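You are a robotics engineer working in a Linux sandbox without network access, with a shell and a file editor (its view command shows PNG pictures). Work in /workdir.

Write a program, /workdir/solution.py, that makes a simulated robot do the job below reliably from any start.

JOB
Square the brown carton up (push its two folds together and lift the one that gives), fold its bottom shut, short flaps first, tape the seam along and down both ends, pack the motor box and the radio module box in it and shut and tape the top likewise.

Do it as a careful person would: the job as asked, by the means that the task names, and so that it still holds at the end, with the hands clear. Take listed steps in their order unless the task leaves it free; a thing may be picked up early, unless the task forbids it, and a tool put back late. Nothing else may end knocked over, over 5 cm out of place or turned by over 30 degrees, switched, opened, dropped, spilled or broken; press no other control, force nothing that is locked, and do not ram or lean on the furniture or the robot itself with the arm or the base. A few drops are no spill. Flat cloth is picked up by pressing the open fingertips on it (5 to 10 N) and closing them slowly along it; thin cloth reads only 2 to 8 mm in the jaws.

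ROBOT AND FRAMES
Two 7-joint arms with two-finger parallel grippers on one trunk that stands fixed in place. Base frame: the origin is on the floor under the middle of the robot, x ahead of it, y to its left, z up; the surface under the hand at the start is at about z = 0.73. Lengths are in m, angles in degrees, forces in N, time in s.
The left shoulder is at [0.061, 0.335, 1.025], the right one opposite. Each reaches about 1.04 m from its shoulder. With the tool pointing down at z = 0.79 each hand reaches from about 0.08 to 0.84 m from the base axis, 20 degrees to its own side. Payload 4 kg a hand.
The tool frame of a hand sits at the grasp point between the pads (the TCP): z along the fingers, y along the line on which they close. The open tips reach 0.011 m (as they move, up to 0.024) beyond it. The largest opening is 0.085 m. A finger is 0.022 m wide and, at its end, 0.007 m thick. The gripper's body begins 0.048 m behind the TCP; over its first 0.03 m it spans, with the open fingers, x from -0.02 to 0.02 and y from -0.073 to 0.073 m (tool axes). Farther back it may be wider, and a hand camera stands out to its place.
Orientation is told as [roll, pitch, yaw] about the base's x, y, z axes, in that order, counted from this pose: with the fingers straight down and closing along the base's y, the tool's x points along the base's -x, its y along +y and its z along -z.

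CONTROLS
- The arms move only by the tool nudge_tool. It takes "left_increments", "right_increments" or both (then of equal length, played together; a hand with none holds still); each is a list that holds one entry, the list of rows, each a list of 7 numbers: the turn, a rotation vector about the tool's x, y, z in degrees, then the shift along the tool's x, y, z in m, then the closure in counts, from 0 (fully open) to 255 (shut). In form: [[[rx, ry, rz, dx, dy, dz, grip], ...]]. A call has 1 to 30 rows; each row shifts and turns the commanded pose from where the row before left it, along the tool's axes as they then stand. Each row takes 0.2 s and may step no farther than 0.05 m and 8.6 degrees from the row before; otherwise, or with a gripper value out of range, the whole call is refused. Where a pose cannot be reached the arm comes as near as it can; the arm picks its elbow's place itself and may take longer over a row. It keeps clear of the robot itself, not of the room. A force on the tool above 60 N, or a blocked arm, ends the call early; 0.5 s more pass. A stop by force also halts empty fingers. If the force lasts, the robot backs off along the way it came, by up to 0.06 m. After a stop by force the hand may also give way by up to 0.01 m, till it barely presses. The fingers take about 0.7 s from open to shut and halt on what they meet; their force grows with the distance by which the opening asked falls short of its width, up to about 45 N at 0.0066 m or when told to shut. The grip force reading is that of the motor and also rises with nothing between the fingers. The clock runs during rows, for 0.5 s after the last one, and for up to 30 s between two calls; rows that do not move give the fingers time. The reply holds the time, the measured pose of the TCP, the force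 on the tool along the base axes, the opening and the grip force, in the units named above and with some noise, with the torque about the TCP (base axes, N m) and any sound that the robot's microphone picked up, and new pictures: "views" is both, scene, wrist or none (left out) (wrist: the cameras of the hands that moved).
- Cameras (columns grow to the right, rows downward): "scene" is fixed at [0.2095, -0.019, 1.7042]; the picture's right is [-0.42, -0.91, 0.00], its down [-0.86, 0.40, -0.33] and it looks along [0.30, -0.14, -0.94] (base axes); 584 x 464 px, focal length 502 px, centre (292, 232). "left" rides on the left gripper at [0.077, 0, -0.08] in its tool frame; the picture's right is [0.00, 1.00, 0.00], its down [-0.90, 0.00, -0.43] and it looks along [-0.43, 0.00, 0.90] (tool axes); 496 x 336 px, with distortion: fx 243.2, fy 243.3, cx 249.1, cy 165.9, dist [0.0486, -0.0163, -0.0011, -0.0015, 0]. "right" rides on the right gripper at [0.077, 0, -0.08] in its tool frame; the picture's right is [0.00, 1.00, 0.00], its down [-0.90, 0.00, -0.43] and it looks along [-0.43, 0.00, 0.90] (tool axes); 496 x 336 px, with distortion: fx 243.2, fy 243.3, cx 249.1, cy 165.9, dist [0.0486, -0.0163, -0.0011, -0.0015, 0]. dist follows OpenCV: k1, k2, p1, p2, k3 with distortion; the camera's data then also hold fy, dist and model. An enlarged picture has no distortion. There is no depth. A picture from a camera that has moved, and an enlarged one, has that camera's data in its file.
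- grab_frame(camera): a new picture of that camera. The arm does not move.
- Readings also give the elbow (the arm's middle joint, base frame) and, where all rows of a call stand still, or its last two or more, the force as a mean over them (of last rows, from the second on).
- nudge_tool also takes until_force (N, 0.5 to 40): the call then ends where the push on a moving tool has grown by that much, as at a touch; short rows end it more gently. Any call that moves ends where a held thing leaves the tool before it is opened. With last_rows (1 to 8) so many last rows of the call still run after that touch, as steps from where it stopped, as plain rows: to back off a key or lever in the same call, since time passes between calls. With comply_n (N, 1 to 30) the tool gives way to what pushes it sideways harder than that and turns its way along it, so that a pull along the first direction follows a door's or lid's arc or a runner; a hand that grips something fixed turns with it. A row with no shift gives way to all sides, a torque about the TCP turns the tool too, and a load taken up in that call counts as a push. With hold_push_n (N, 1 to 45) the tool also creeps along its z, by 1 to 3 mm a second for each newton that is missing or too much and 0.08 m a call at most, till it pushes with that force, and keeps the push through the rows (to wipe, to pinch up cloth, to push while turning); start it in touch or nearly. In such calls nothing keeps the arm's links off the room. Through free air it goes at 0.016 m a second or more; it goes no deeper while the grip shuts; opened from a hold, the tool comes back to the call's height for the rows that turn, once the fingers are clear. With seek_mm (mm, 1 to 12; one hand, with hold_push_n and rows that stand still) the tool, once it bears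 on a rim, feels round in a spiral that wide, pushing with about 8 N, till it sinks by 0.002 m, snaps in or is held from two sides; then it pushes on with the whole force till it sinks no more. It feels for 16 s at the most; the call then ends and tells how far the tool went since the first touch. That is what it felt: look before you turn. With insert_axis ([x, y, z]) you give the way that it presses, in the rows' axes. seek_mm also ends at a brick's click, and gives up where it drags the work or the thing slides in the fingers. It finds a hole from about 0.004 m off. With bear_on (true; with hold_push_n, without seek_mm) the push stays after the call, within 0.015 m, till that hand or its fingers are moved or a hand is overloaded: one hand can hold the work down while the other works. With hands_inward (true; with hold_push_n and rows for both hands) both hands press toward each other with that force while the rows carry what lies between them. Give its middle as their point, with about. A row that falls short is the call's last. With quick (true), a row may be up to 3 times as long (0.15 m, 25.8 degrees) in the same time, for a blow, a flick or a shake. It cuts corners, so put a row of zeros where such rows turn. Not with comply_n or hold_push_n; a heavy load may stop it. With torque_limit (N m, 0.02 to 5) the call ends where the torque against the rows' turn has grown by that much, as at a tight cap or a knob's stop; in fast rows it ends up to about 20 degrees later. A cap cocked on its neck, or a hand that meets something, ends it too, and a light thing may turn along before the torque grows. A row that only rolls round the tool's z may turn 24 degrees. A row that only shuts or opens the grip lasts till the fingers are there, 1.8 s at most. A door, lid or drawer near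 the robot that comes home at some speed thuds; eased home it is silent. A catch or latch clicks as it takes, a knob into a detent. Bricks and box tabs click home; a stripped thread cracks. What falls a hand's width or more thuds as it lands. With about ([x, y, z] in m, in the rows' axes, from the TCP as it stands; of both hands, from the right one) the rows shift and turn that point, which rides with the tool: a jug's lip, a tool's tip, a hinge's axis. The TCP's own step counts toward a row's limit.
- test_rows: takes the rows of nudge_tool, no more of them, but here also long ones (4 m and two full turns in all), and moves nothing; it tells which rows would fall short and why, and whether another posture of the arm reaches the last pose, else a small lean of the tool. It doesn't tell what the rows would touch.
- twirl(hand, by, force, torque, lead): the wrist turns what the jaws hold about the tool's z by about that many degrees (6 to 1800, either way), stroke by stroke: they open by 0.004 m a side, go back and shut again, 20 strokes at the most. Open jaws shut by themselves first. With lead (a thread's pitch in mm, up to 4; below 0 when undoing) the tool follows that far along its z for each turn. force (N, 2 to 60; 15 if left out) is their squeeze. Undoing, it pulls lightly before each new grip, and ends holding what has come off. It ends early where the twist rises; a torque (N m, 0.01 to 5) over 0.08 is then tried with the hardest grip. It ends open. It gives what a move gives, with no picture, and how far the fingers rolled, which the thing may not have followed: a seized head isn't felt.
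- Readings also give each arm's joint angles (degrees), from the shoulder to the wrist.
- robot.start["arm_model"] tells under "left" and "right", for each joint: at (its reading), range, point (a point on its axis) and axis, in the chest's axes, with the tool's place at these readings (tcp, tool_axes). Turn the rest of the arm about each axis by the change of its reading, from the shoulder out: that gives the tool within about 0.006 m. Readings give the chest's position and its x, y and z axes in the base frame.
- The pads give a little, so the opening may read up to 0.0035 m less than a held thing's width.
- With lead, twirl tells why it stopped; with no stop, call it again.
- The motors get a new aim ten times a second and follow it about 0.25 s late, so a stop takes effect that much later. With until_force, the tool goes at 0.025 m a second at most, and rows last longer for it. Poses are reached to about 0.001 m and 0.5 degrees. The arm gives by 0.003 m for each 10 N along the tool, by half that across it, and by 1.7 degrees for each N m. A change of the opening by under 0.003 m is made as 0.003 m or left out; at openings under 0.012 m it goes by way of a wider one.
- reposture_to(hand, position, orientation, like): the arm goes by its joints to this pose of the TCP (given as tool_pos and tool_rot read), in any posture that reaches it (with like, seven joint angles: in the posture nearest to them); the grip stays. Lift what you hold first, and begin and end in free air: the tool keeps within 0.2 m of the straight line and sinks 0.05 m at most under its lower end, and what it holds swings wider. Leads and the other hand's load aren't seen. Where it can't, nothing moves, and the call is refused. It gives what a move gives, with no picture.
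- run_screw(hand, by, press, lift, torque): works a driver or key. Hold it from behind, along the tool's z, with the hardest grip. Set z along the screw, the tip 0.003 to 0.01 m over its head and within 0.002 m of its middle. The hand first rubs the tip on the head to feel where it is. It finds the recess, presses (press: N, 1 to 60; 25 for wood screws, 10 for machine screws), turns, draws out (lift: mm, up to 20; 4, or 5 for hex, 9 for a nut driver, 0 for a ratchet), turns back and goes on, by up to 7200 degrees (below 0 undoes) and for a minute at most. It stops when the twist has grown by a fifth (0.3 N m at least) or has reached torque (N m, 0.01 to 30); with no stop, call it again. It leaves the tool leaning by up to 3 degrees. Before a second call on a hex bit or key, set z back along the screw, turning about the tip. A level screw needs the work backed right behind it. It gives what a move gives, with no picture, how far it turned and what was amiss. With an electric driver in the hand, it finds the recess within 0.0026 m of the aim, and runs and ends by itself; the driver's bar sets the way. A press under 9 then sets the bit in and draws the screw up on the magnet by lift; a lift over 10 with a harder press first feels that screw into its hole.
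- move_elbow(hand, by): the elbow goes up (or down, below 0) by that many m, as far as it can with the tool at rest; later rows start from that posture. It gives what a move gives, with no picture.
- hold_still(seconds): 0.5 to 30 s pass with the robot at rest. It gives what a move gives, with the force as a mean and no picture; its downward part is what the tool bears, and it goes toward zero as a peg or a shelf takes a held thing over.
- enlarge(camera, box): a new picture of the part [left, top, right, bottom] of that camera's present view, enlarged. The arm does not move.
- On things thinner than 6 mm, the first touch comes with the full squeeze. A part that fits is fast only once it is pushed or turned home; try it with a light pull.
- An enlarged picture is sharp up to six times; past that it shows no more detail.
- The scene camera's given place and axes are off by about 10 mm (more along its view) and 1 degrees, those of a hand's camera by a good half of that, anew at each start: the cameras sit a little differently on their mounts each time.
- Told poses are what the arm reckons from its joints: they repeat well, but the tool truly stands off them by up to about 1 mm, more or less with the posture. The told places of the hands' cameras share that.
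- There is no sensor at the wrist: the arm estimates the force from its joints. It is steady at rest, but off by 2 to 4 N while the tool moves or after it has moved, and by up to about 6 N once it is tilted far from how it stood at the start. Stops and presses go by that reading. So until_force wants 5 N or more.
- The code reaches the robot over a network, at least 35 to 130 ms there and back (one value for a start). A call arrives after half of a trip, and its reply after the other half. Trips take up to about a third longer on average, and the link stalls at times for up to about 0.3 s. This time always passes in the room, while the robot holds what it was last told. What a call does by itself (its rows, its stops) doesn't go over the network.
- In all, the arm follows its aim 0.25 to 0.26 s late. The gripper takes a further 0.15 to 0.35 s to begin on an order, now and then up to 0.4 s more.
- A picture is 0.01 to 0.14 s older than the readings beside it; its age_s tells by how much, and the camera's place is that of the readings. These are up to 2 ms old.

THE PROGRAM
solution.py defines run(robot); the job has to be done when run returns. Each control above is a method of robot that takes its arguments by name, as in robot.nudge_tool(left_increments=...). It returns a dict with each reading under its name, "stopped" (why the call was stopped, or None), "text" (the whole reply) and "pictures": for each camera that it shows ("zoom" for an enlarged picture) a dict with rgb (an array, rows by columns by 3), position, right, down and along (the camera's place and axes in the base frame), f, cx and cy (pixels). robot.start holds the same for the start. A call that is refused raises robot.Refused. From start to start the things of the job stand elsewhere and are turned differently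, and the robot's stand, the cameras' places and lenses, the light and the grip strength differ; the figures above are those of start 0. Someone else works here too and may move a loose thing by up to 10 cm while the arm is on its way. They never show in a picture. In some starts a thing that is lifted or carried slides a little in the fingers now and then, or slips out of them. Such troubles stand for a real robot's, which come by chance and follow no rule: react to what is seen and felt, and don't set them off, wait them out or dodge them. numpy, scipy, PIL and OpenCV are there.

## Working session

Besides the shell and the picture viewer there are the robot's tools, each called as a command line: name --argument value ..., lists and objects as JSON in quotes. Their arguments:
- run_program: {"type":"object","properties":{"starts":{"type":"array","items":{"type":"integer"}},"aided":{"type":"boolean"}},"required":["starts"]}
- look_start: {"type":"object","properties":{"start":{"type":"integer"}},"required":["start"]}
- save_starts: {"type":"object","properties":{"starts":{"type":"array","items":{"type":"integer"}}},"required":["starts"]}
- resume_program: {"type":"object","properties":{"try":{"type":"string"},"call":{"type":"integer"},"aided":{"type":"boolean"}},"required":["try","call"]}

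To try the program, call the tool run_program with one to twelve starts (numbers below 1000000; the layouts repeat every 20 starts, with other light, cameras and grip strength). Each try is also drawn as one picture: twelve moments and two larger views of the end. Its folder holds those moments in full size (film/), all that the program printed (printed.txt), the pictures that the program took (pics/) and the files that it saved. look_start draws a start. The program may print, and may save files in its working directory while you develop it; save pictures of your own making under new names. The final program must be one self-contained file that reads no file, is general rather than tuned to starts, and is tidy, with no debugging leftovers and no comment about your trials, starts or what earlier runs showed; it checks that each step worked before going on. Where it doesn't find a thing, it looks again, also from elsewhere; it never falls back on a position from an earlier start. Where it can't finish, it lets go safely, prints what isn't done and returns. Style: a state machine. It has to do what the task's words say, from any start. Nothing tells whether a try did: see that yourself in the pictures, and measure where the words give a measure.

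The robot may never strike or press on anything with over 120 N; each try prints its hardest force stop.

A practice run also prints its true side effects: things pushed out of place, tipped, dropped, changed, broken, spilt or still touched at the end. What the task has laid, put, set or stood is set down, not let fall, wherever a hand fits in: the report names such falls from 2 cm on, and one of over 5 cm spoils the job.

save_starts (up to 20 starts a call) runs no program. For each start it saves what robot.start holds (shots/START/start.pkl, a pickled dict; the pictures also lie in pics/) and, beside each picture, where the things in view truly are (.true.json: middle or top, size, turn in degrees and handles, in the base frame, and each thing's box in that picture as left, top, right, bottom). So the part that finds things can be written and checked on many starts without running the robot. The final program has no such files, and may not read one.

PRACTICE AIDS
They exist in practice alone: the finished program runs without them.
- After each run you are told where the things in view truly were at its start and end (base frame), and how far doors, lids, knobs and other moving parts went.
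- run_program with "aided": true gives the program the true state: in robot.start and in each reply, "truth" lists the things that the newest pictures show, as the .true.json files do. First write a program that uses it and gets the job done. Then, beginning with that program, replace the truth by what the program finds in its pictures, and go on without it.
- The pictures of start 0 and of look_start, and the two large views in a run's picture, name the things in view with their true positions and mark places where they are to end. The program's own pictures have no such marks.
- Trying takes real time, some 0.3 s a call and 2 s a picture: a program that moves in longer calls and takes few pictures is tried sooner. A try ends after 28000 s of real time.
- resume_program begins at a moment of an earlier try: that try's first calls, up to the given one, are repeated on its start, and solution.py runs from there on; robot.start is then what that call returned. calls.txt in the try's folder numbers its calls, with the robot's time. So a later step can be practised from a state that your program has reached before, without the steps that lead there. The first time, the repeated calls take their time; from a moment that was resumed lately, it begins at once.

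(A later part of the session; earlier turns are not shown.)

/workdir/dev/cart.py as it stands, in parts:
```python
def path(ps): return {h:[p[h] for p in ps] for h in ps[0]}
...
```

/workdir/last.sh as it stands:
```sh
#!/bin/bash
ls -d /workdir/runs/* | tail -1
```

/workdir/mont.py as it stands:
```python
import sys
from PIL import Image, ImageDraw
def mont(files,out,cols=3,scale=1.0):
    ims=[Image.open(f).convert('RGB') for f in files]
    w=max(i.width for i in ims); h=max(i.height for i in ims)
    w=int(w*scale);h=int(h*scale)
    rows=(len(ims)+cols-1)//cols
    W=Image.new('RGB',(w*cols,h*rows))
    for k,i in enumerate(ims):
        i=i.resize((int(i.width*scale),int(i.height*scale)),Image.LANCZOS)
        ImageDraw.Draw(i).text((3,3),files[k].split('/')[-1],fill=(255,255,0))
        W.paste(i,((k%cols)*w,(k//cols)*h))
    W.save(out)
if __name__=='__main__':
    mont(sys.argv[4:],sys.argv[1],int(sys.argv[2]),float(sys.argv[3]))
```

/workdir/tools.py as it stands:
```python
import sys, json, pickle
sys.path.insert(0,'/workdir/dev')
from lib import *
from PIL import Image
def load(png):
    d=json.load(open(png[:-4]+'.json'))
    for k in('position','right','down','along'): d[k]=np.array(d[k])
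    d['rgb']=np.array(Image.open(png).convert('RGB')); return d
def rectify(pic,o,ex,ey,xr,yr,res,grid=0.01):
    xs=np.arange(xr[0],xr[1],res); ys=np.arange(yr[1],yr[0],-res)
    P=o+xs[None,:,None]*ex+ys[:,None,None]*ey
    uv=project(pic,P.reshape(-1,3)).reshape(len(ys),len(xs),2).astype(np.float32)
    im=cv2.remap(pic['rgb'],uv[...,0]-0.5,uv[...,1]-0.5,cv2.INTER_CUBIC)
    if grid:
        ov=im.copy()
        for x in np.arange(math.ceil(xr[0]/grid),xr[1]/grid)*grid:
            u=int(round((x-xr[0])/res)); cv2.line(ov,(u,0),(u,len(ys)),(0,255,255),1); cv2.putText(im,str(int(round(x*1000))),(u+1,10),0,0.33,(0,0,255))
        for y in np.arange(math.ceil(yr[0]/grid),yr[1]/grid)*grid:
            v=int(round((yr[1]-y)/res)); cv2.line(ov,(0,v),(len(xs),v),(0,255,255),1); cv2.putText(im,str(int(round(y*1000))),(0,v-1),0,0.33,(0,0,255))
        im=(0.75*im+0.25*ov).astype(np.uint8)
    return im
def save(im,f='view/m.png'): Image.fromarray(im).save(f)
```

resume_program --try "041_start0" --call 88 --aided true

```text
start 0: the program ran to its end; ended at 536 s after 73 calls; force stops 0; side effects: none; picture: runs/043_start0/film.png
truly, at the start (base frame, m): brown carton middle [0.425, -0.204, 0.732], turned -88.0 degrees; motor box middle [0.496, 0.079, 0.75], turned 68.0 degrees; brown carton inside top [0.383, -0.205, 0.803], turned -88.0 degrees; radio module box middle [0.693, 0.027, 0.746], turned 99.0 degrees; brown carton back wall middle [0.429, -0.344, 0.741], turned to 178.0 degrees (shut 90.0, open 0.0); brown carton back top flap middle [0.513, -0.342, 0.741], turned to 0.0 degrees (shut 90.0, open 0.0); brown carton front top flap middle [0.509, -0.202, 0.732], turned to 0.0 degrees (shut 90.0, open 0.0); brown carton back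 bottom flap middle [0.345, -0.346, 0.741], turned to 0.0 degrees (shut 90.0, open 0.0); brown carton left wall middle [0.424, -0.174, 0.738], turned to 2.0 degrees (shut 90.0, open 0.0); brown carton left top flap middle [0.504, -0.172, 0.738], turned to 0.0 degrees (shut 90.0, open 0.0); folded orange t-shirt middle [0.49, 0.268, 0.761], turned -89.0 degrees; brown carton front bottom flap middle [0.341, -0.206, 0.732], turned to 0.0 degrees (shut 90.0, open 0.0); brown carton left bottom flap middle [0.345, -0.176, 0.738], turned to 0.0 degrees (shut 90.0, open 0.0); carton leaflet middle [0.827, -0.284, 0.863], turned -94.0 degrees; red tape gun middle [0.511, -0.629, 0.759], turned 0.0 degrees
truly, at the end (base frame, m): brown carton middle [0.456, 0.004, 0.78], turned 20.0 degrees; brown carton right top flap middle [0.543, -0.04, 0.824], turned to 89.9 degrees (shut 90.0, open 0.0); brown carton right wall middle [0.576, -0.028, 0.78], turned to 89.8 degrees (shut 90.0, open 0.0); brown carton back top flap middle [0.493, -0.097, 0.828], turned to 90.1 degrees (shut 90.0, open 0.0); brown carton front top flap middle [0.468, -0.029, 0.828], turned to 90.3 degrees (shut 90.0, open 0.0); brown carton right bottom flap middle [0.543, -0.04, 0.735], turned to 89.7 degrees (shut 90.0, open 0.0); brown carton back wall middle [0.506, -0.13, 0.78], turned to 90.2 degrees (shut 90.0, open 0.0); brown carton left top flap middle [0.419, -0.086, 0.824], turned to 89.9 degrees (shut 90.0, open 0.0); folded orange t-shirt middle [0.489, 0.27, 0.761], turned -90.0 degrees; brown carton left wall middle [0.385, -0.098, 0.78], turned to 89.8 degrees (shut 90.0, open 0.0); folded orange t-shirt middle [0.493, 0.274, 0.74], turned -92.0 degrees; carton leaflet middle [0.827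, -0.284, 0.863], turned -94.0 degrees
truly, parts that move: brown carton back wall turns from 90 (shut) to 0 (open) degrees: 178 at the start, 90.2 to 178 on the way, 90.2 at the end; brown carton back top flap turns from 90 (shut) to 0 (open) degrees: 0 at the start, 0 to 90.3 on the way, 90.1 at the end; brown carton front top flap turns from 90 (shut) to 0 (open) degrees: 0 at the start, -0.5 to 90.3 on the way, 90.3 at the end; brown carton back bottom flap turns from 90 (shut) to 0 (open) degrees: 0 at the start, 0 to 90 on the way, 90 at the end; brown carton left wall turns from 90 (shut) to 0 (open) degrees: 2 at the start, 2 to 89.8 on the way, 89.8 at the end; brown carton left top flap turns from 90 (shut) to 0 (open) degrees: 0 at the start, 0 to 109.9 on the way, 89.9 at the end; brown carton front bottom flap turns from 90 (shut) to 0 (open) degrees: 0 at the start, 0 to 90.1 on the way, 90 at the end; brown carton left bottom flap turns from 90 (shut) to 0 (open) degrees: 0 at the start, 0 to 89.8 on the way, 89.7 at the end
5, 0.002, 0.78] 19.0 90 BBF 90; BTF 85; BW 90; FBF 90; FTF 84; LBF 90; LTF 89; LW 90; RBF 90; RTF 89
    T: [0.455, 0.002, 0.78] 19.0 90 BBF 90; BTF 42; BW 90; FBF 90; FTF 40; LBF 90; LTF 86; LW 90; RBF 90; RTF 86
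    car [ 0.4784 -0.0661  0.83  ] 19.0
hold 429.5 FR [0.1 1.5 0.3] M [-0.31 -0.14  0.13] w 0.0604 FL [-0.7 -0.2 10.9] roller [-0.036 -0.636  0.078] [-0.0222 -0.5429 -0.1459] 10.2 []
ready 445.7 FR [ 1.2  0.4 -3.9] M [ 0.19 -0.33  0.07] w 0.0221 FL [-0.9  0.1 10.8] roller [ 0.129 -0.001 -0.057] [ 0.1311 -0.0013 -0.0572] 91.5 []
press 448.3 FR [ 8.1 -0.5 -4.9] M [ 0.33 -1.29  0.18] w 0.0224 FL [-2.3  0.7 11.3] roller [ 0.11  -0.001 -0.055] [ 0.114  -0.0014 -0.0558] 88.5 ['rip']
up 451.2 FR [ 7.9  0.6 -5. ] M [ 0.13 -1.28  0.1 ] w 0.0224 FL [-3.9  0.8 11.6] roller [ 0.109 -0.002 -0.003] [ 0.1128 -0.002  -0.0038] 88.5 ['snap', 'rip', 'rip']
corner 453.0 FR [ 0.4  1.1 -4. ] M [-0.06 -0.31 -0.11] w 0.0221 FL [-2.4  0.8 10.7] roller [ 0.103 -0.     0.009] [ 0.1054 -0.0007  0.0076] 91.3 ['rip']
top 456.5 FR [ 2.1 -0.5  3.1] M [0.36 0.   0.01] w 0.0221 FL [-2.3  0.8 10.3] roller [0.043 0.001 0.011] [ 0.0462 -0.0005  0.0106] 91.3 ['rip', 'rip']
    (went on: stopped in row 3 (left hand): the held thing left the tool; the comman )
beside 468.5 FR [ 2.1 -0.2  2. ] M [0.37 0.15 0.08] w 0.0221 FL [-2.5  5.4 15.7] roller [0.043 0.001 0.011] [0.0466 0.0005 0.0106] 91.3 []
end 484.2 FR [-2.2 -1.2  2.9] M [ 0.33 -0.84  0.1 ] w 0.0221 FL [-1.9  4.9 15.2] roller [-0.107  0.002  0.006] [-0.104   0.0004  0.0102] 25.7 ['rip', 'rip', 'rip', 'rip', 'rip', 'rip', 'rip', 'rip']
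corner 488.1 FR [-6.2  0.4 -4.2] M [0.17 0.92 0.29] w 0.0224 FL [ 1.1  1.9 12.2] roller [-0.11   0.003 -0.007] [-0.1121 -0.0003 -0.0088] 30.8 ['rip']
down 490.9 FR [-5.7 -0.4 -3.6] M [0.09 0.77 0.53] w 0.0224 FL [ 1.   1.9 12.2] roller [-0.11   0.004 -0.054] [-0.1118  0.0007 -0.0558] 30.8 ['rip', 'snap', 'rip']
cut 493.8 FR [-7.2 -0.5 -0.2] M [0.17 0.41 0.23] w 0.0224 FL [ 0.9  1.8 11.9] roller [-0.113  0.005 -0.054] [-0.1153  0.001  -0.0548] 58.1 ['snap']
back 504.9 FR [ 0.   0.7 -3.5] M [0.06 0.33 0.11] w 0.0221 FL [-0.   2.3 12.5] roller [-0.035 -0.636 -0.062] [-0.0219 -0.5419 -0.1359] 10.2 []
    T: [0.456, 0.004, 0.78] 20.0 90 BTF 90; BW 90; FBF 90; FTF 90; LBF 90; LTF 90; LW 90; RBF 90; RTF 90
    gun {'centre': [0.512, -0.628, 0.759], 'size': [0.307, 0.125, 0.058], 'yaw': -1.0, 'tilt': 0, 'foot_top_z': [0.73, 0.788], 'handles': [[0.418, -0.645, 0.759]]}
    car [ 0.4806 -0.0637  0.83  ] 20.0
```

```bash
cd /workdir; cat $(./last.sh)/printed.txt | cut -c1-170 | head -60
```

```text
{'centre': [0.693, 0.027, 0.746], 'yaw': 99}
travel: unreachable left [0.693  0.027  0.8627] 0.0031511159960858994
[3] grip t=322.8 stop=None
    l [0.6915, 0.0263, 0.7633] [0.2, 0.2, 99.1] err [-1.5 -0.7  0.6] 0.3 F [-1.0, 0.6, 0.8] M [0.02, -0.01, -0.01] w 0.0508 42.8 q [25, 71, 1, 34, -1, 74, 56]
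[6] z t=330.6 stop=None
    l [0.5312, -0.0446, 0.8801] [0.0, -0.1, 19.0] err [-1.5  0.4  0.1] 0.1 F [0.1, 1.2, -1.7] M [-0.02, -0.04, -0.19] w 0.0508 42.8 q [30, 49, -17, 64, 13, 68, 114]
    T: [0.468, 0.009, 0.78] 19.0 90 BBF 90; BTF 1; BW 90; FBF 90; FTF 0; LBF 90; LTF 0; LW 90; RBF 90; RTF 0; RW 90
[7] z t=332.1 stop=None
    l [0.5311, -0.0457, 0.8306] [0.0, -0.1, 19.0] err [-1.6 -0.7  0.6] 0.1 F [0.1, 0.2, -0.7] M [0.02, -0.1, -0.21] w 0.0508 42.9 q [31, 52, -15, 67, 13, 62, 113]
    T: [0.468, 0.009, 0.78] 19.0 90 BBF 90; BTF 1; BW 90; FBF 90; FTF 0; LBF 90; LTF 0; LW 90; RBF 90; RTF 0; RW 90
[8] z t=333.2 stop=None
    l [0.5306, -0.045, 0.8006] [0.0, 0.0, 19.0] err [-2.1  0.   0.6] 0.0 F [0.9, 1.9, 0.3] M [-0.28, 0.07, -0.06] w 0.0508 42.6 q [31, 54, -15, 68, 14, 58, 113]
    T: [0.468, 0.009, 0.78] 19.0 90 BBF 90; BTF 1; BW 90; FBF 90; FTF 0; LBF 90; LTF 0; LW 90; RBF 90; RTF 0; RW 90
[9] z t=334.2 stop=None
    l [0.5307, -0.0452, 0.7771] [0.0, 0.0, 19.0] err [-2.  -0.2  0.4] 0.0 F [-0.3, 1.3, -1.3] M [-0.1, -0.23, 0.07] w 0.0508 42.7 q [31, 56, -14, 69, 14, 56, 113]
    T: [0.468, 0.009, 0.78] 19.0 90 BBF 90; BTF 1; BW 90; FBF 90; FTF 0; LBF 90; LTF 0; LW 90; RBF 90; RW 90
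[10] down t=335.9 stop=None
    l [0.5312, -0.0453, 0.771] [0.0, 0.0, 19.0] err [-1.5 -0.3  0.3] 0.0 F [0.3, 0.4, -1.0] M [0.01, -0.14, -0.07] w 0.0508 43.2 q [31, 56, -14, 69, 14, 55, 112]
    T: [0.468, 0.009, 0.78] 19.0 90 BBF 90; BTF 1; BW 90; FBF 90; FTF 0; LBF 90; LTF 0; LW 90; RBF 90; RTF 0; RW 90
{'name': 'radio module box', 'centre': [0.532, -0.045, 0.753], 'size': [0.095, 0.052, 0.032], 'yaw': 19.0, 'tilt': 0, 'foot_top_z': [0.737, 0.769]}
{'centre': [0.69, 0.218, 0.75], 'yaw': 180}
[15] grip t=353.2 stop=None
    l [0.6875, 0.2179, 0.7688] [0.3, -0.1, -179.9] err [-2.5 -0.1 -1.1] 0.3 F [0.1, 0.4, -0.2] M [-0.21, 0.04, 0.04] w 0.0561 44.4 q [17, 60, 17, 60, -17, 61, 0]
[18] z t=359.4 stop=None
    l [0.4395, -0.0767, 0.8798] [0.2, -0.2, -160.9] err [-0.5  0.2 -0.2] 0.3 F [-0.6, 0.6, -1.4] M [-0.02, -0.28, -0.1] w 0.0561 44.4 q [59, 42, 22, 77, -17, 63, -53]
    T: [0.468, 0.009, 0.78] 19.0 90 BBF 90; BTF 1; BW 90; FBF 90; FTF 0; LBF 90; LTF 0; LW 90; RBF 90; RTF 0; RW 90
[19] z t=360.9 stop=None
    l [0.4387, -0.0768, 0.8296] [0.1, -0.2, -160.9] err [-1.3  0.1 -0.4] 0.2 F [0.4, 0.1, -1.8] M [0.07, 0.19, -0.1] w 0.0561 43.9 q [58, 46, 21, 80, -18, 56, -52]
    T: [0.468, 0.009, 0.78] 19.0 90 BBF 90; BTF 1; BW 90; FBF 90; FTF 0; LBF 90; LTF 0; LW 90; RBF 90; RTF 0; RW 90
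[20] z t=361.9 stop=None
    l [0.4405, -0.0787, 0.8095] [0.9, -1.1, -161.1] err [ 0.5 -1.8  9.5] 1.4 F [0.0, 2.3, 12.6] M [-0.27, 0.66, -0.03] w 0.0561 44.5 q [57, 47, 20, 81, -20, 54, -50]
    T: [0.468, 0.008, 0.78] 19.0 90 BBF 90; BTF 1; BW 90; FBF 90; FTF 0; LBF 90; LTF 3; LW 90; RBF 90; RTF 0; RW 90
[21] z t=363.0 stop=None
    l [0.4419, -0.0789, 0.8025] [1.1, -2.3, -161.2] err [ 1.9 -2.  18.6] 2.6 F [-0.8, 6.8, 28.5] M [-0.53, 1.1, -0.33] w 0.0561 43.8 q [55, 48, 18, 80, -20, 54, -49]
    T: [0.467, 0.008, 0.782] 19.0 90 BBF 90; BTF 1; BW 90; FBF 90; FTF 0; LBF 90; LTF 9; LW 90; RBF 90; RTF 0; RW 90
[22] down t=364.6 stop=None
    l [0.4428, -0.078, 0.7941] [0.8, -1.7, -161.2] err [ 2.8 -1.1 16.2] 1.9 F [1.0, 6.2, 22.9] M [-0.26, 1.07, -0.24] w 0.0561 44.8 q [56, 49, 19, 81, -20, 52, -49]
    T: [0.468, 0.007, 0.78] 18.0 90 BBF 90; BTF 1; BW 90; FBF 90; FTF -0; LBF 90; LTF 14; LW 90; RBF 90
{'name': 'motor box', 'centre': [0.445, -0.08, 0.757], 'size': [0.056, 0.056, 0.04], 'yaw': 105.0, 'tilt': 0, 'foot_top_z': [0.737, 0.777]}
    car [ 0.4902 -0.0615  0.83  ] 18.0
    T: [0.457, 0.003, 0.78] 19.0 90 BBF 90; BTF 1; BW 90; FBF 90; FTF -0; LBF 90; LTF 110; LW 90; RBF 90; RTF 122
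    T: [0.457, 0.003, 0.78] 19.0 90 BBF 90; BTF 1; BW 90; FBF 90; FTF -0; LBF 90; LTF 57; LW 90; RBF 90; RTF 63
    T: [0.455, 0.002, 0.78] 19.0 90 BBF 90; BTF 1; BW 90; FBF 90; FTF -0; LBF 90; LTF 98; LW 90; RBF 90; RTF 112
    T: [0.455, 0.002, 0.78] 19.0 90 BBF 90; BTF 59; BW 90; FBF 90; FTF -0; LBF 90; LTF 99; LW 90; RBF 90
    T: [0.455, 0.002, 0.78] 19.0 90 BBF 90; BTF 59; BW 90; FBF 90; FTF -0; LBF 90; LTF 87; LW 90; RBF 90; RTF 88
    T: [0.455, 0.002, 0.78] 19.0 90 BBF 90; BTF 59; BW 90; FBF 90; FTF 58; LBF 90; LTF 88; LW 90; RBF 90; RTF 88
[36] long t=414.6 stop=None
    l [0.4797, -0.0314, 0.8478] [0.1, -30.5, -71.9] err [ 0.2 -3.1  5.2] 0.5 F [1.4, -0.8, 6.3] M [-0.18, 0.01, -0.04] w 0.0855 0.8 q [41, 35, 17, 109, -71, 31, -76]
    r [0.5009, -0.0919, 0.8471] [-0.1, -30.3, 108.1] err [-0.1  2.8  4.5] 0.3 F [0.5, 0.6, 6.7] M [0.19, -0.08, 0.05] w 0.0855 1.2 q [16, 41, 9, 94, -43, 58, -52]
    T: [0.455, 0.002, 0.78] 19.0 90 BBF 90; BTF 85; BW 90; FBF 90; FTF 84; LBF 90; LTF 89; LW 90; RBF 90; RTF 89
    T: [0.455, 0.002, 0.78] 19.0 90 BBF 90; BTF 42; BW 90; FBF 90; FTF 40; LBF 90; LTF 86; LW 90; RBF 90; RTF 86
    car [ 0.4784 -0.0661  0.83  ] 19.0
hold 429.5 FR [0.1 1.5 0.3] M [-0.31 -0.14  0.13] w 0.0604 FL [-0.7 -0.2 10.9] roller [-0.036 -0.636  0.078] [-0.0222 -0.5429 -0.1459] 10.2 []
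ready 445.7 FR [ 1.2  0.4 -3.9] M [ 0.19 -0.33  0.07] w 0.0221 FL [-0.9  0.1 10.8] roller [ 0.129 -0.001 -0.057] [ 0.1311 -0.0013 -0.0572] 91.5 []
press 448.3 FR [ 8.1 -0.5 -4.9] M [ 0.33 -1.29  0.18] w 0.0224 FL [-2.3  0.7 11.3] roller [ 0.11  -0.001 -0.055] [ 0.114  -0.0014 -0.0558] 88.5 ['rip']
up 451.2 FR [ 7.9  0.6 -5. ] M [ 0.13 -1.28  0.1 ] w 0.0224 FL [-3.9  0.8 11.6] roller [ 0.109 -0.002 -0.003] [ 0.1128 -0.002  -0.0038] 88.5 ['snap', 'rip', 'rip']
corner 453.0 FR [ 0.4  1.1 -4. ] M [-0.06 -0.31 -0.11] w 0.0221 FL [-2.4  0.8 10.7] roller [ 0.103 -0.     0.009] [ 0.1054 -0.0007  0.0076] 91.3 ['rip']
top 456.5 FR [ 2.1 -0.5  3.1] M [0.36 0.   0.01] w 0.0221 FL [-2.3  0.8 10.3] roller [0.043 0.001 0.011] [ 0.0462 -0.0005  0.0106] 91.3 ['rip', 'rip']
    (went on: stopped in row 3 (left hand): the held thing left the tool; the comman )
beside 468.5 FR [ 2.1 -0.2  2. ] M [0.37 0.15 0.08] w 0.0221 FL [-2.5  5.4 15.7] roller [0.043 0.001 0.011] [0.0466 0.0005 0.0106] 91.3 []
```

```bash
cd /workdir; python3 mont.py view/m.png 2 1 $(./last.sh)/pics/*zoom.png
```

```text
(no output)
```

View /workdir/view/m.png

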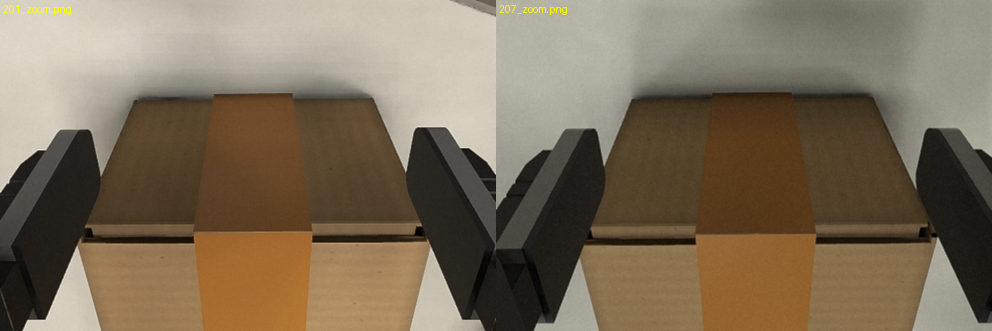

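```bash
cd /workdir; ls shots/0 shots/0/pics; python3 mont.py view/m.png 4 0.62 $(for i in $(seq 0 19); do ls shots/$i/pics/*right.png; done)
```

```text
shots/0:
pics
start.pkl

shots/0/pics:
000_left.json
000_left.png
000_left.true.json
000_right.json
000_right.png
000_right.true.json
000_scene.json
000_scene.png
000_scene.true.json
```

View /workdir/view/m.png

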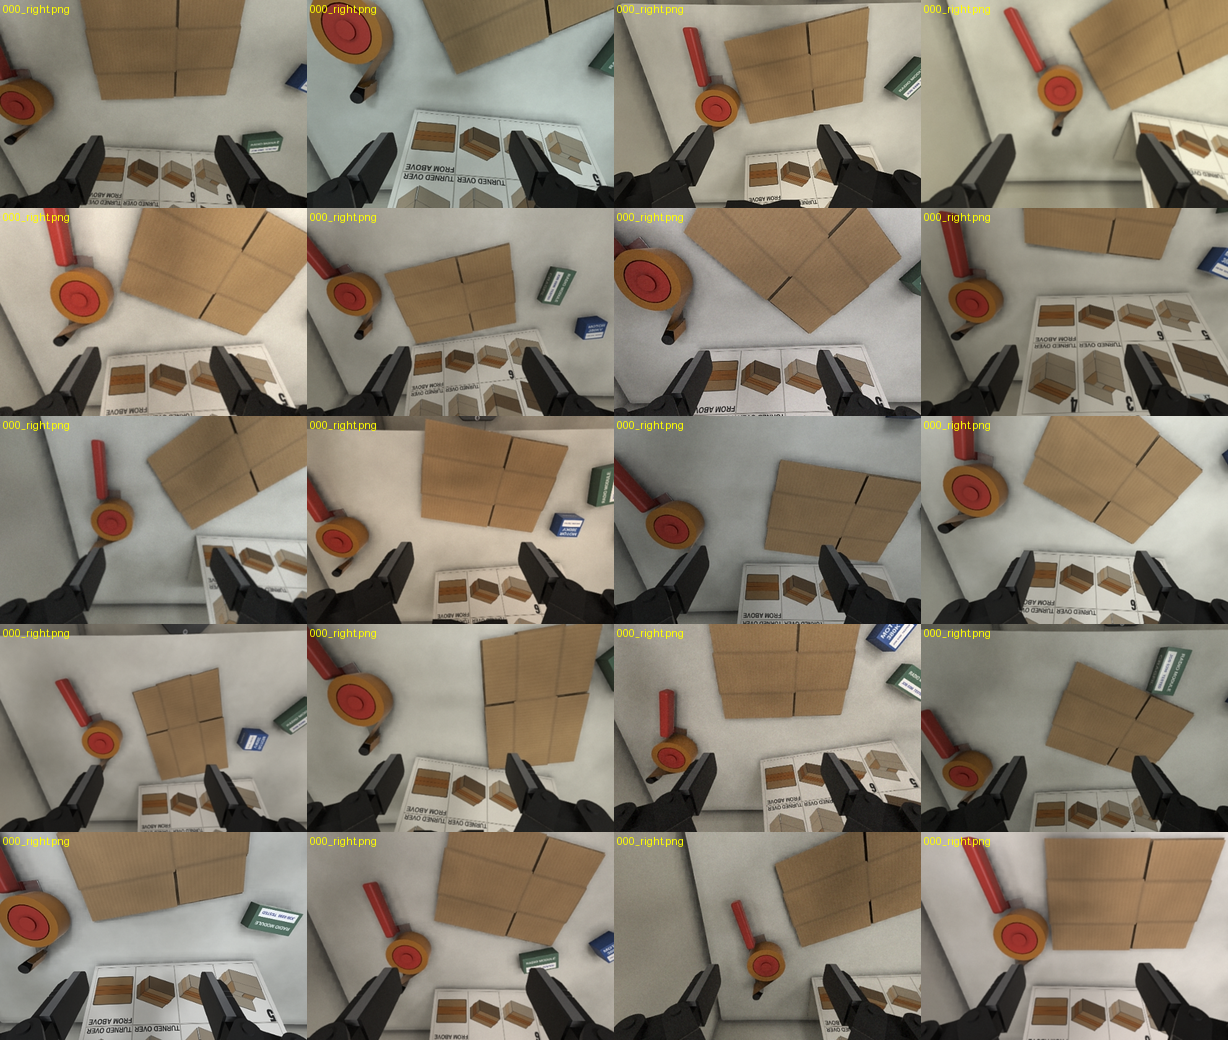

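```bash
cd /workdir; ls runs/043_start0/pics | head -5; cat shots/0/pics/000_right.json; python3 - <<'E'
import json,glob,pickle
import numpy as np
t=json.load(open('shots/19/pics/000_scene.true.json'))
t=t['things'] if isinstance(t,dict) else t
for x in t: print({k:v for k,v in x.items() if k!='box'})
for i in range(20):
    s=pickle.load(open(f'shots/{i}/start.pkl','rb')); print(s['chest position'],s['pictures']['left']['f'],end='; ')
print(s['pictures']['left'].keys())
E
```

```text
134_scene.json
134_scene.png
141_left.json
141_left.png
141_scene.json
{"position": [0.383, -0.2912, 1.1122], "right": [0.0001, 1.0, 0.0002], "down": [0.9015, -0.0002, 0.4328], "along": [0.4328, 0.0001, -0.9015], "f": 243.2, "cx": 249.1, "cy": 165.9, "fy": 243.3, "dist": [0.0486, -0.0163, -0.0011, -0.0015, 0], "model": "radial", "age_s": 0.036}{'name': 'brown carton', 'centre': [0.49, -0.163, 0.732], 'size': [0.2, 0.096, 0.004], 'yaw': -91.0, 'tilt': 0, 'foot_top_z': [0.73, 0.733]}
{'name': 'motor box', 'centre': [0.572, 0.093, 0.75], 'size': [0.056, 0.056, 0.04], 'yaw': -132.0, 'tilt': 0, 'foot_top_z': [0.73, 0.77]}
{'name': 'brown carton inside', 'top': [0.448, -0.162, 0.803], 'size': [0.188, 0.128], 'yaw': -91.0}
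{'name': 'radio module box', 'centre': [0.394, 0.05, 0.746], 'size': [0.095, 0.052, 0.032], 'yaw': 6.0, 'tilt': 0, 'foot_top_z': [0.73, 0.762]}
{'name': 'brown carton back wall', 'centre': [0.488, -0.303, 0.741], 'moves': 'turns', 'axis': [-1.0, 0.01, 0.0], 'pivot': [0.487, -0.403, 0.739], 'now': 178.0, 'shut_open': [90.0, 0.0]}
{'name': 'brown carton back bottom flap', 'centre': [0.405, -0.301, 0.741], 'handles': [[0.377, -0.333, 0.741]], 'moves': 'turns', 'axis': [-0.01, -1.0, 0.0], 'pivot': [0.44, -0.302, 0.741], 'now': 0.0, 'shut_open': [90.0, 0.0]}
{'name': 'brown carton back top flap', 'centre': [0.572, -0.304, 0.741], 'handles': [[0.6, -0.304, 0.741]], 'moves': 'turns', 'axis': [0.01, 1.0, 0.0], 'pivot': [0.537, -0.303, 0.741], 'now': 0.0, 'shut_open': [90.0, 0.0]}
{'name': 'red tape gun', 'centre': [0.518, -0.477, 0.759], 'size': [0.307, 0.125, 0.058], 'yaw': 10.0, 'tilt': 0, 'foot_top_z': [0.73, 0.788], 'handles': [[0.429, -0.511, 0.759]]}
{'name': 'brown carton front bottom flap', 'centre': [0.407, -0.162, 0.732], 'handles': [[0.38, -0.129, 0.732]], 'moves': 'turns', 'axis': [0.01, 1.0, 0.0], 'pivot': [0.442, -0.162, 0.732], 'now': 0.0, 'shut_open': [90.0, 0.0]}
{'name': 'folded orange t-shirt', 'centre': [0.49, 0.368, 0.761], 'size': [0.215, 0.244, 0.021], 'yaw': -89.0, 'tilt': 0, 'foot_top_z': [0.749, 0.773]}
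{'name': 'brown carton front top flap', 'centre': [0.574, -0.164, 0.732], 'handles': [[0.602, -0.164, 0.732]], 'moves': 'turns', 'axis': [-0.01, -1.0, 0.0], 'pivot': [0.539, -0.163, 0.732], 'now': 0.0, 'shut_open': [90.0, 0.0]}
{'name': 'brown carton left wall', 'centre': [0.491, -0.133, 0.738], 'moves': 'turns', 'axis': [-1.0, 0.01, 0.0], 'pivot': [0.49, -0.203, 0.739], 'now': 2.0, 'shut_open': [90.0, 0.0]}
{'name': 'brown carton left bottom flap', 'centre': [0.411, -0.132, 0.738], 'handles': [[0.383, -0.153, 0.739]], 'moves': 'turns', 'axis': [-0.01, -1.0, 0.03], 'pivot': [0.447, -0.132, 0.738], 'now': 0.0, 'shut_open': [90.0, 0.0]}
{'name': 'brown carton left top flap', 'centre': [0.571, -0.134, 0.738], 'handles': [[0.598, -0.134, 0.738]], 'moves': 'turns', 'axis': [0.01, 1.0, -0.03], 'pivot': [0.535, -0.133, 0.738], 'now': 0.0, 'shut_open': [90.0, 0.0]}
{'name': 'folded orange t-shirt', 'centre': [0.493, 0.372, 0.74], 'size': [0.215, 0.244, 0.021], 'yaw': -91.0, 'tilt': 0, 'foot_top_z': [0.728, 0.752]}
{'name': 'carton leaflet', 'centre': [0.834, -0.264, 0.863], 'size': [0.42, 0.193, 0.265], 'yaw': -92.0, 'tilt': 0, 'foot_top_z': [0.73, 0.995]}
[-0.0, -0.0001, 1.0248] 243.2; [0.0, -0.0001, 1.0248] 243.2; [-0.0001, 0.0001, 1.0247] 243.2; [-0.0001, -0.0001, 1.0248] 243.2; [-0.0, 0.0001, 1.0248] 243.2; [0.0001, -0.0001, 1.0249] 243.2; [0.0, 0.0, 1.0248] 243.2; [0.0002, -0.0001, 1.0249] 243.2; [-0.0001, 0.0001, 1.0245] 243.2; [-0.0, 0.0001, 1.0247] 243.2; [-0.0001, -0.0001, 1.0249] 243.2; [-0.0001, -0.0002, 1.0247] 243.2; [0.0001, -0.0001, 1.0247] 243.2; [-0.0, -0.0, 1.0248] 243.2; [-0.0, 0.0001, 1.0247] 243.2; [-0.0, 0.0, 1.0249] 243.2; [0.0001, -0.0, 1.0248] 243.2; [0.0001, -0.0001, 1.025] 243.2; [-0.0001, 0.0, 1.0248] 243.2; [0.0, -0.0001, 1.0248] 243.2; dict_keys(['position',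 'right', 'down', 'along', 'f', 'cx', 'cy', 'fy', 'dist', 'model', 'age_s', 'rgb'])
```

```bash
cd /workdir; cat > dev/col.py <<'E'
import sys; sys.path.insert(0,'/workdir')
from tools import *
import matplotlib
E
python3 - <<'E'
import sys; sys.path.insert(0,'/workdir')
from tools import *
H=np.zeros((400,400))
for i in range(20):
  for h in('left','right'):
    p=load(f'shots/{i}/pics/000_{h}.png'); im=cv2.GaussianBlur(p['rgb'].astype(np.float32),(0,0),1)+4
    L=np.log(im); a=L[...,0]-L[...,1]; b=L[...,1]-L[...,2]; v=im.mean(2)
    m=(np.hypot(a,b)<0.25)&(v>np.percentile(v,50))
    a0,b0,v0=np.median(a[m]),np.median(b[m]),np.median(v[m])
    if h=='right': print(i,round(a0,3),round(b0,3),round(v0),round(np.percentile(v,3)),end=' | ')
    k=v>0.2*v0
    H+=np.histogram2d((b-b0)[k],(a-a0)[k],400,[[-1.2,1.6],[-1.2,1.6]])[0]
im=cv2.applyColorMap((np.log1p(H)/np.log1p(H.max())*255*1.4).clip(0,255).astype(np.uint8),cv2.COLORMAP_INFERNO)[::-1,:,::-1].copy()
im=cv2.resize(im,None,fx=2,fy=2,interpolation=0)
for x in np.arange(-1,1.6,0.2):
    u=int((x+1.2)/2.8*800); cv2.line(im,(u,0),(u,800),(60,90,60),1); cv2.line(im,(0,800-u),(800,800-u),(60,90,60),1)
    cv2.putText(im,'%.1f'%x,(u,795),0,0.4,(255,255,255)); cv2.putText(im,'%.1f'%x,(0,800-u),0,0.4,(255,255,255))
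save(im)
E
```

```text
0 0.013 0.086 151 25 | 1 -0.06 0.036 169 29 | 2 0.03 0.099 170 28 | 3 0.018 0.124 180 42 | 4 0.048 0.087 187 38 | 5 0.02 0.073 158 30 | 6 0.018 0.023 170 38 | 7 0.025 0.094 149 27 | 8 -0.01 0.04 154 32 | 9 0.075 0.116 173 26 | 10 -0.012 0.035 140 26 | 11 -0.003 0.055 181 33 | 12 0.024 0.06 166 30 | 13 0.019 0.081 171 31 | 14 0.037 0.076 167 28 | 15 0.0 0.079 142 22 | 16 -0.013 0.016 179 38 | 17 0.037 0.066 155 33 | 18 0.029 0.087 143 30 | 19 0.036 0.043 180 30 | 
```

View /workdir/view/m.png

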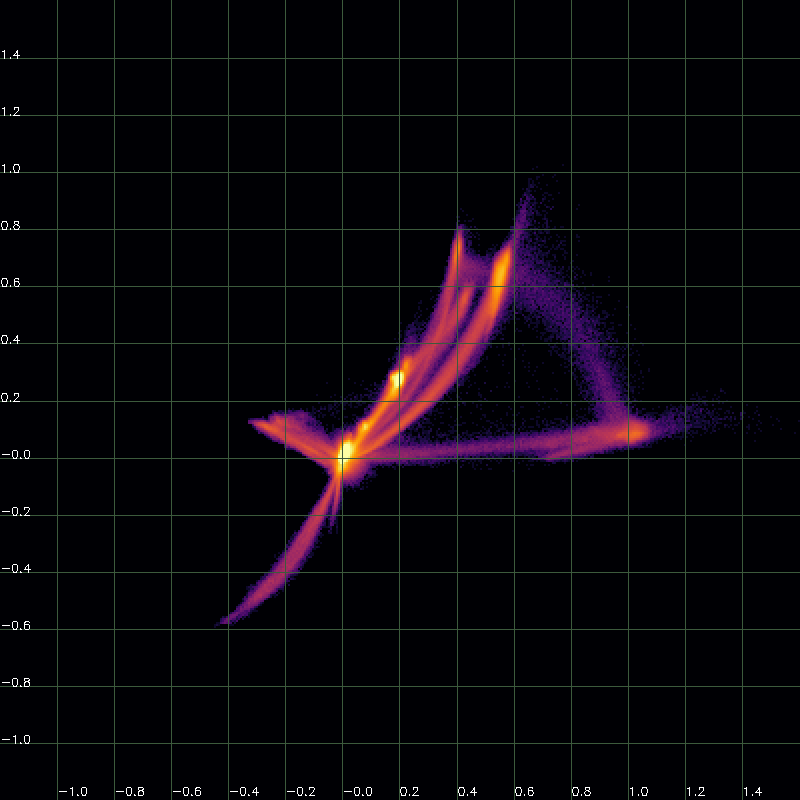

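```bash
mkdir -p /workdir/src; cd /workdir/src; cat > a_head.py <<'E'
"""Erect a carton, tape its bottom, pack two boxes in it and tape its top.

The job is a state machine (class Job). Each state looks at what it will handle, acts,
checks the outcome and names the next state. Things are located by fitting simple solids to
their outlines in the pictures of the hand cameras. Lengths are in m, angles in degrees.
"""
import math
import re
from enum import Enum, auto
from typing import NamedTuple

import cv2
import numpy as np
from scipy.optimize import least_squares
from scipy.spatial.transform import Rotation

X, Y, Z = np.eye(3)
SIDE = {"left": 1, "right": -1}
TABLE = 0.73


class Setback(Exception):
    """A step went wrong in a way that another try may mend."""


class Slipped(Setback):
    """A carried thing has left the fingers."""


# ------------------------------------------------------------------------------- geometry

def vec(*values):
    return np.array(values, float)


def unit(v):
    return v / np.linalg.norm(v)


def sind(angle):
    return np.sin(np.radians(angle))


def cosd(angle):
    return np.cos(np.radians(angle))


def wrap(angle, period=360):
    return (angle + period / 2) % period - period / 2


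def heading(angle):
    return vec(cosd(angle), sind(angle), 0)


def bearing(v):
    return math.degrees(math.atan2(v[1], v[0]))


def at_height(point, z):
    return vec(point[0], point[1], z)


def spin(axis, angle):
    return Rotation.from_rotvec(unit(axis) * angle, degrees=True).as_matrix()


def frame(z, x):
    """Axes with this z, and with their x as near to the given one as can be."""
    z = unit(z)
    x = unit(x - z * (x @ z))
    return np.column_stack([x, np.cross(z, x), z])


def turn_between(start, end):
    """The rotation vector, in the axes of start, that turns them into end."""
    return Rotation.from_matrix(start.T @ end).as_rotvec(degrees=True)


def turned(axes, rotation_vector):
    return axes @ Rotation.from_rotvec(rotation_vector, degrees=True).as_matrix()


class Place(NamedTuple):
    """A point with level axes: e points along the yaw, n to the left of it."""
    centre: np.ndarray
    yaw: float

    @property
    def e(self):
        return heading(self.yaw)

    @property
    def n(self):
        return heading(self.yaw + 90)

    def at(self, along, across, up=0.0):
        return self.centre + along * self.e + across * self.n + up * Z

    def local(self, points):
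        return (points - self.centre) @ spin(Z, self.yaw)

    def level(self, z):
        return Place(at_height(self.centre, z), self.yaw)

    def near(self, other, distance, angle):
        return (np.linalg.norm((self.centre - other.centre)[:2]) < distance
                and abs(wrap(self.yaw - other.yaw)) < angle)


E
cat > b_arms.py <<'E'
# ----------------------------------------------------------------------------------- arms

OPEN, SHUT = 0.0853, 0.0
UPPER_ARM, FOREARM, HAND = 0.4207, 0.3145, 0.3095
NEAREST_WRIST, FARTHEST_WRIST = 0.27, 0.715
TOOL_AT_REST = np.diag([-1.0, 1.0, -1.0])
CAMERA_IN_TOOL = vec(0.077, 0, -0.08)


class Pose(NamedTuple):
    """The grasp point of a hand, the tool's axes and the opening of the jaws."""
    point: np.ndarray
    axes: np.ndarray
    width: float

    @property
    def wrist(self):
        return self.point - HAND * self.axes[:, 2]

    def shifted(self, shift):
        return self._replace(point=self.point + shift)

    def level(self, z):
        return self._replace(point=at_height(self.point, z))

    def opened(self, width):
        return self._replace(width=width)


def fingertip(width):
    """How far the fingertips reach beyond the grasp point at this opening."""
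    return math.sqrt(0.057 ** 2 - (width / 2 - 0.006) ** 2) - 0.0327


def leaning(out, lean=0.0):
    """Fingers down, with the camera on the side out and the wrist leaning that way."""
    return frame(-Z * cosd(lean) - out * sind(lean), out)


def touching(point, normal, axes, width):
    """The pose whose fingertips just touch a surface at this point."""
    stand_off = 0.011 * abs(axes[:, 0] @ normal) + (width / 2 + 0.007) * abs(axes[:, 1] @ normal)
    return Pose(point + stand_off * normal - fingertip(width) * axes[:, 2], axes, width)


def both(poses_of):
    return {hand: poses_of(hand) for hand in SIDE}


class Arms:
    """Turns poses into rows, follows the robot's replies and plans moves through free air."""

    def __init__(self, robot):
        self.robot = robot
        self.reading = robot.start
        self.shoulder = both(lambda hand: vec(*robot.start["chest position"])
                             + robot.start["arm_model"][hand]["point"][1])
        self.aim = both(self.measured)
        self.carrying = set()
        self.heard = []

    def measured(self, hand):
        turn = Rotation.from_euler("xyz", self.reading[hand + "_tool_rot"], degrees=True)
        return Pose(vec(*self.reading[hand + "_tool_pos"]), turn.as_matrix() @ TOOL_AT_REST,
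                    self.reading[hand + "_grip_width"])

    def force(self, hand):
        return vec(*self.reading[hand + "_ft_force"])

    def lag(self, hand):
        """How far the hand stands off its aim."""
        return self.measured(hand).point - self.aim[hand].point

    def reach(self, hand, pose):
        return np.linalg.norm(pose.wrist - self.shoulder[hand])

    def within_reach(self, hand, pose):
        """The pose, moved toward or away from the shoulder as far as the arm needs."""
        reach = self.reach(hand, pose)
        excess = reach - np.clip(reach, NEAREST_WRIST, FARTHEST_WRIST)
        return pose.shifted(excess * unit(self.shoulder[hand] - pose.wrist))

    def move(self, paths, step=0.04, turn=8.0, rest=0, touch=None):
        """Take each hand through its poses, in step; tell whether a touch ended the move."""
        rows = self._rows({hand: path if isinstance(path, list) else [path]
                           for hand, path in paths.items()}, step, turn)
        rows += rows[-1:] * rest
        limits = {"until_force": touch} if touch else {}
        for _ in range(len(rows) + 10):
            self._play(rows[:30], limits)
            stop, aims = self.reading["stopped"], dict(self.aim)
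            shortfall = re.search(r"short by ([\d.]+) m and ([\d.]+) degrees", self.reading["text"])
            if not stop and not shortfall:
                rows = rows[30:]
                if not rows:
                    return False
                continue
            self.aim = both(lambda hand: self.measured(hand).opened(aims[hand].width))
            if not stop:
                if float(shortfall[1]) > 0.004 or float(shortfall[2]) > 2:
                    raise Setback("an arm could not follow its path")
                rows = rows[29:] or rows[-1:]
                if len(rows) == 1:
                    return False
            elif "held thing left" in stop:
                if any(hand + " hand" in stop for hand in self.carrying):
                    raise Slipped("a thing slipped out of the fingers")
                rows = rows[int(re.search(r"row (\d+)", stop)[1]) - 1:]
            elif touch:
                return True
            else:
                raise Setback("an arm was stopped: " + stop)
            rows = self._rows(both(lambda hand: [row.get(hand, aims[hand]) for row in rows]),
                              1.02 * step, 1.02 * turn)
        raise Setback("a move was interrupted again and again")

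    def grip(self, hand, width):
        self.move({hand: self.aim[hand].opened(width)}, rest=3)
        return self.measured(hand).width

    def travel(self, goals):
        """Go straight to each goal, rolling the tool the way round that the wrist allows."""
        paths = {hand: self._way(hand, self.within_reach(hand, goal)) for hand, goal in goals.items()}
        self.move(paths)

    def _rows(self, paths, step, turn):
        rows, last = [], {hand: self.aim[hand] for hand in paths}
        for index in range(max(map(len, paths.values()))):
            goal = {hand: path[min(index, len(path) - 1)] for hand, path in paths.items()}
            shifts = {hand: goal[hand].point - last[hand].point for hand in paths}
            turns = {hand: turn_between(last[hand].axes, goal[hand].axes) for hand in paths}
            count = math.ceil(max(0.5, *(np.linalg.norm(shifts[hand]) / step for hand in paths),
                                  *(np.linalg.norm(turns[hand]) / turn for hand in paths)))
            for share in np.arange(1, count + 1) / count:
                rows.append({hand: Pose(last[hand].point + share * shifts[hand],
                                        turned(last[hand].axes, share * turns[hand]),
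                                        goal[hand].width) for hand in paths})
            last = goal
        return rows

    def _play(self, rows, limits):
        increments, aim = {hand: [] for hand in rows[0]}, dict(self.aim)
        for row in rows:
            for hand, pose in row.items():
                last, aim[hand] = aim[hand], pose
                increments[hand].append(turn_between(last.axes, pose.axes).tolist()
                                        + ((pose.point - last.point) @ last.axes).tolist()
                                        + [int(np.clip(round(255 * (1 - pose.width / OPEN)), 0, 255))])
        self.reading = self.robot.nudge_tool(
            **{hand + "_increments": [steps] for hand, steps in increments.items()}, **limits)
        self.aim = aim
        for sounds in re.findall(r"^heard: (.*)", self.reading["text"], re.M):
            self.heard += sounds.split(", ")

    def _posture(self, hand, pose):
        """The joint angles for a pose with the elbow up, counted as for the left arm."""
        wrist = self.within_reach(hand, pose).wrist - self.shoulder[hand]
        reach = np.linalg.norm(wrist)
        along = (UPPER_ARM ** 2 - FOREARM ** 2 + reach ** 2) / (2 * reach)
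        line = frame(wrist, Z + 0.25 * SIDE[hand] * Y)
        elbow = along * line[:, 2] + math.sqrt(UPPER_ARM ** 2 - along ** 2) * line[:, 0]
        upper, fore = frame(elbow, wrist), frame(wrist - elbow, -elbow)
        tool = pose.axes @ np.diag([-1.0, -1.0, 1.0])
        first, last = (Rotation.from_matrix(turn).as_euler("ZYZ", degrees=True)
                       for turn in (upper, fore.T @ tool))
        return vec(-first[0], first[1], first[2], np.linalg.norm(turn_between(upper, fore)), *last)

    def _way(self, hand, goal, count=24):
        start = self.aim[hand]
        axis = np.cross(start.axes[:, 2], goal.axes[:, 2]) + 1e-9 * X
        swing = math.degrees(math.acos(np.clip(start.axes[:, 2] @ goal.axes[:, 2], -1, 1)))
        roll = turn_between(spin(axis, swing) @ start.axes, goal.axes)[2]

        def poses(total_roll, number):
            return [self.within_reach(hand, Pose(
                start.point + share * (goal.point - start.point),
                spin(axis, share * swing) @ start.axes @ spin(Z, share * total_roll), goal.width))
                for share in np.linspace(0, 1, number + 1)]

        rolls = np.unwrap([self._posture(hand, pose)[6] for pose in poses(roll, count)], period=360)
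        now = SIDE[hand] * self.reading[hand + "_joint angles"][6]
        roll += 360 * round((wrap(rolls[-1]) - now - (rolls[-1] - rolls[0])) / 360)
        distance = np.linalg.norm(goal.point - start.point)
        return poses(roll, math.ceil(max(1, math.hypot(roll, swing) / 7.9, distance / 0.039)))[1:]


E
cd /workdir; cat > dev/load.py <<'E'
import glob,sys,json,pickle
for f in sorted(glob.glob('/workdir/src/*.py')): exec(compile(open(f).read(),f,'exec'))
np.set_printoptions(precision=4,suppress=True,linewidth=170)
class FakeRobot:
    def __init__(s,i): s.start=pickle.load(open(f'/workdir/shots/{i}/start.pkl','rb'))
E
python3 - <<'E'
exec(open('/workdir/dev/load.py').read())
for i in range(4):
    a=Arms(FakeRobot(i))
    for h in SIDE: print(h,a.shoulder[h],a._posture(h,a.aim[h]).round(),a.reading[h+'_joint angles'])
E
```

```text
left [0.0608 0.3352 1.0248] [ 10.  22. -31.  82.  11.  79. 139.] [8.4, 22.8, -32.3, 81.9, 12.1, 78.8, 139.0]
right [ 0.0563 -0.334   1.0248] [  28.   19.   47.   92.  -14.   75. -159.] [-43.4, 38.3, -85.7, 91.6, 38.3, 86.0, 135.7]
left [0.0609 0.3352 1.0248] [  9.  22. -31.  84.  11.  78. 139.] [9.9, 22.2, -29.1, 83.3, 10.8, 77.3, 140.4]
right [ 0.0632 -0.3345  1.0248] [  26.   24.   37.   93.  -15.   68. -166.] [35.9, 27.2, 55.1, 93.9, -23.5, 71.2, -156.1]
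left [0.0614 0.3353 1.0247] [ 21.  36. -20.  55.  11.  91. 143.] [16.3, 37.6, -30.2, 54.7, 17.8, 91.5, 139.4]
right [ 0.0637 -0.3337  1.0247] [  40.   18.   49.   92.  -14.   77. -169.] [45.7, 25.1, 73.8, 92.5, -24.4, 80.9, -149.4]
left [0.0612 0.3351 1.0248] [ 18.  34. -21.  61.  11.  87. 143.] [14.3, 35.9, -28.5, 60.6, 16.3, 87.1, 141.1]
right [ 0.0617 -0.3352  1.0248] [ 54.  19.  49.  90. -14.  78. 177.] [20.0, 18.4, 53.3, 91.1, -14.9, 78.0, -144.9]
```

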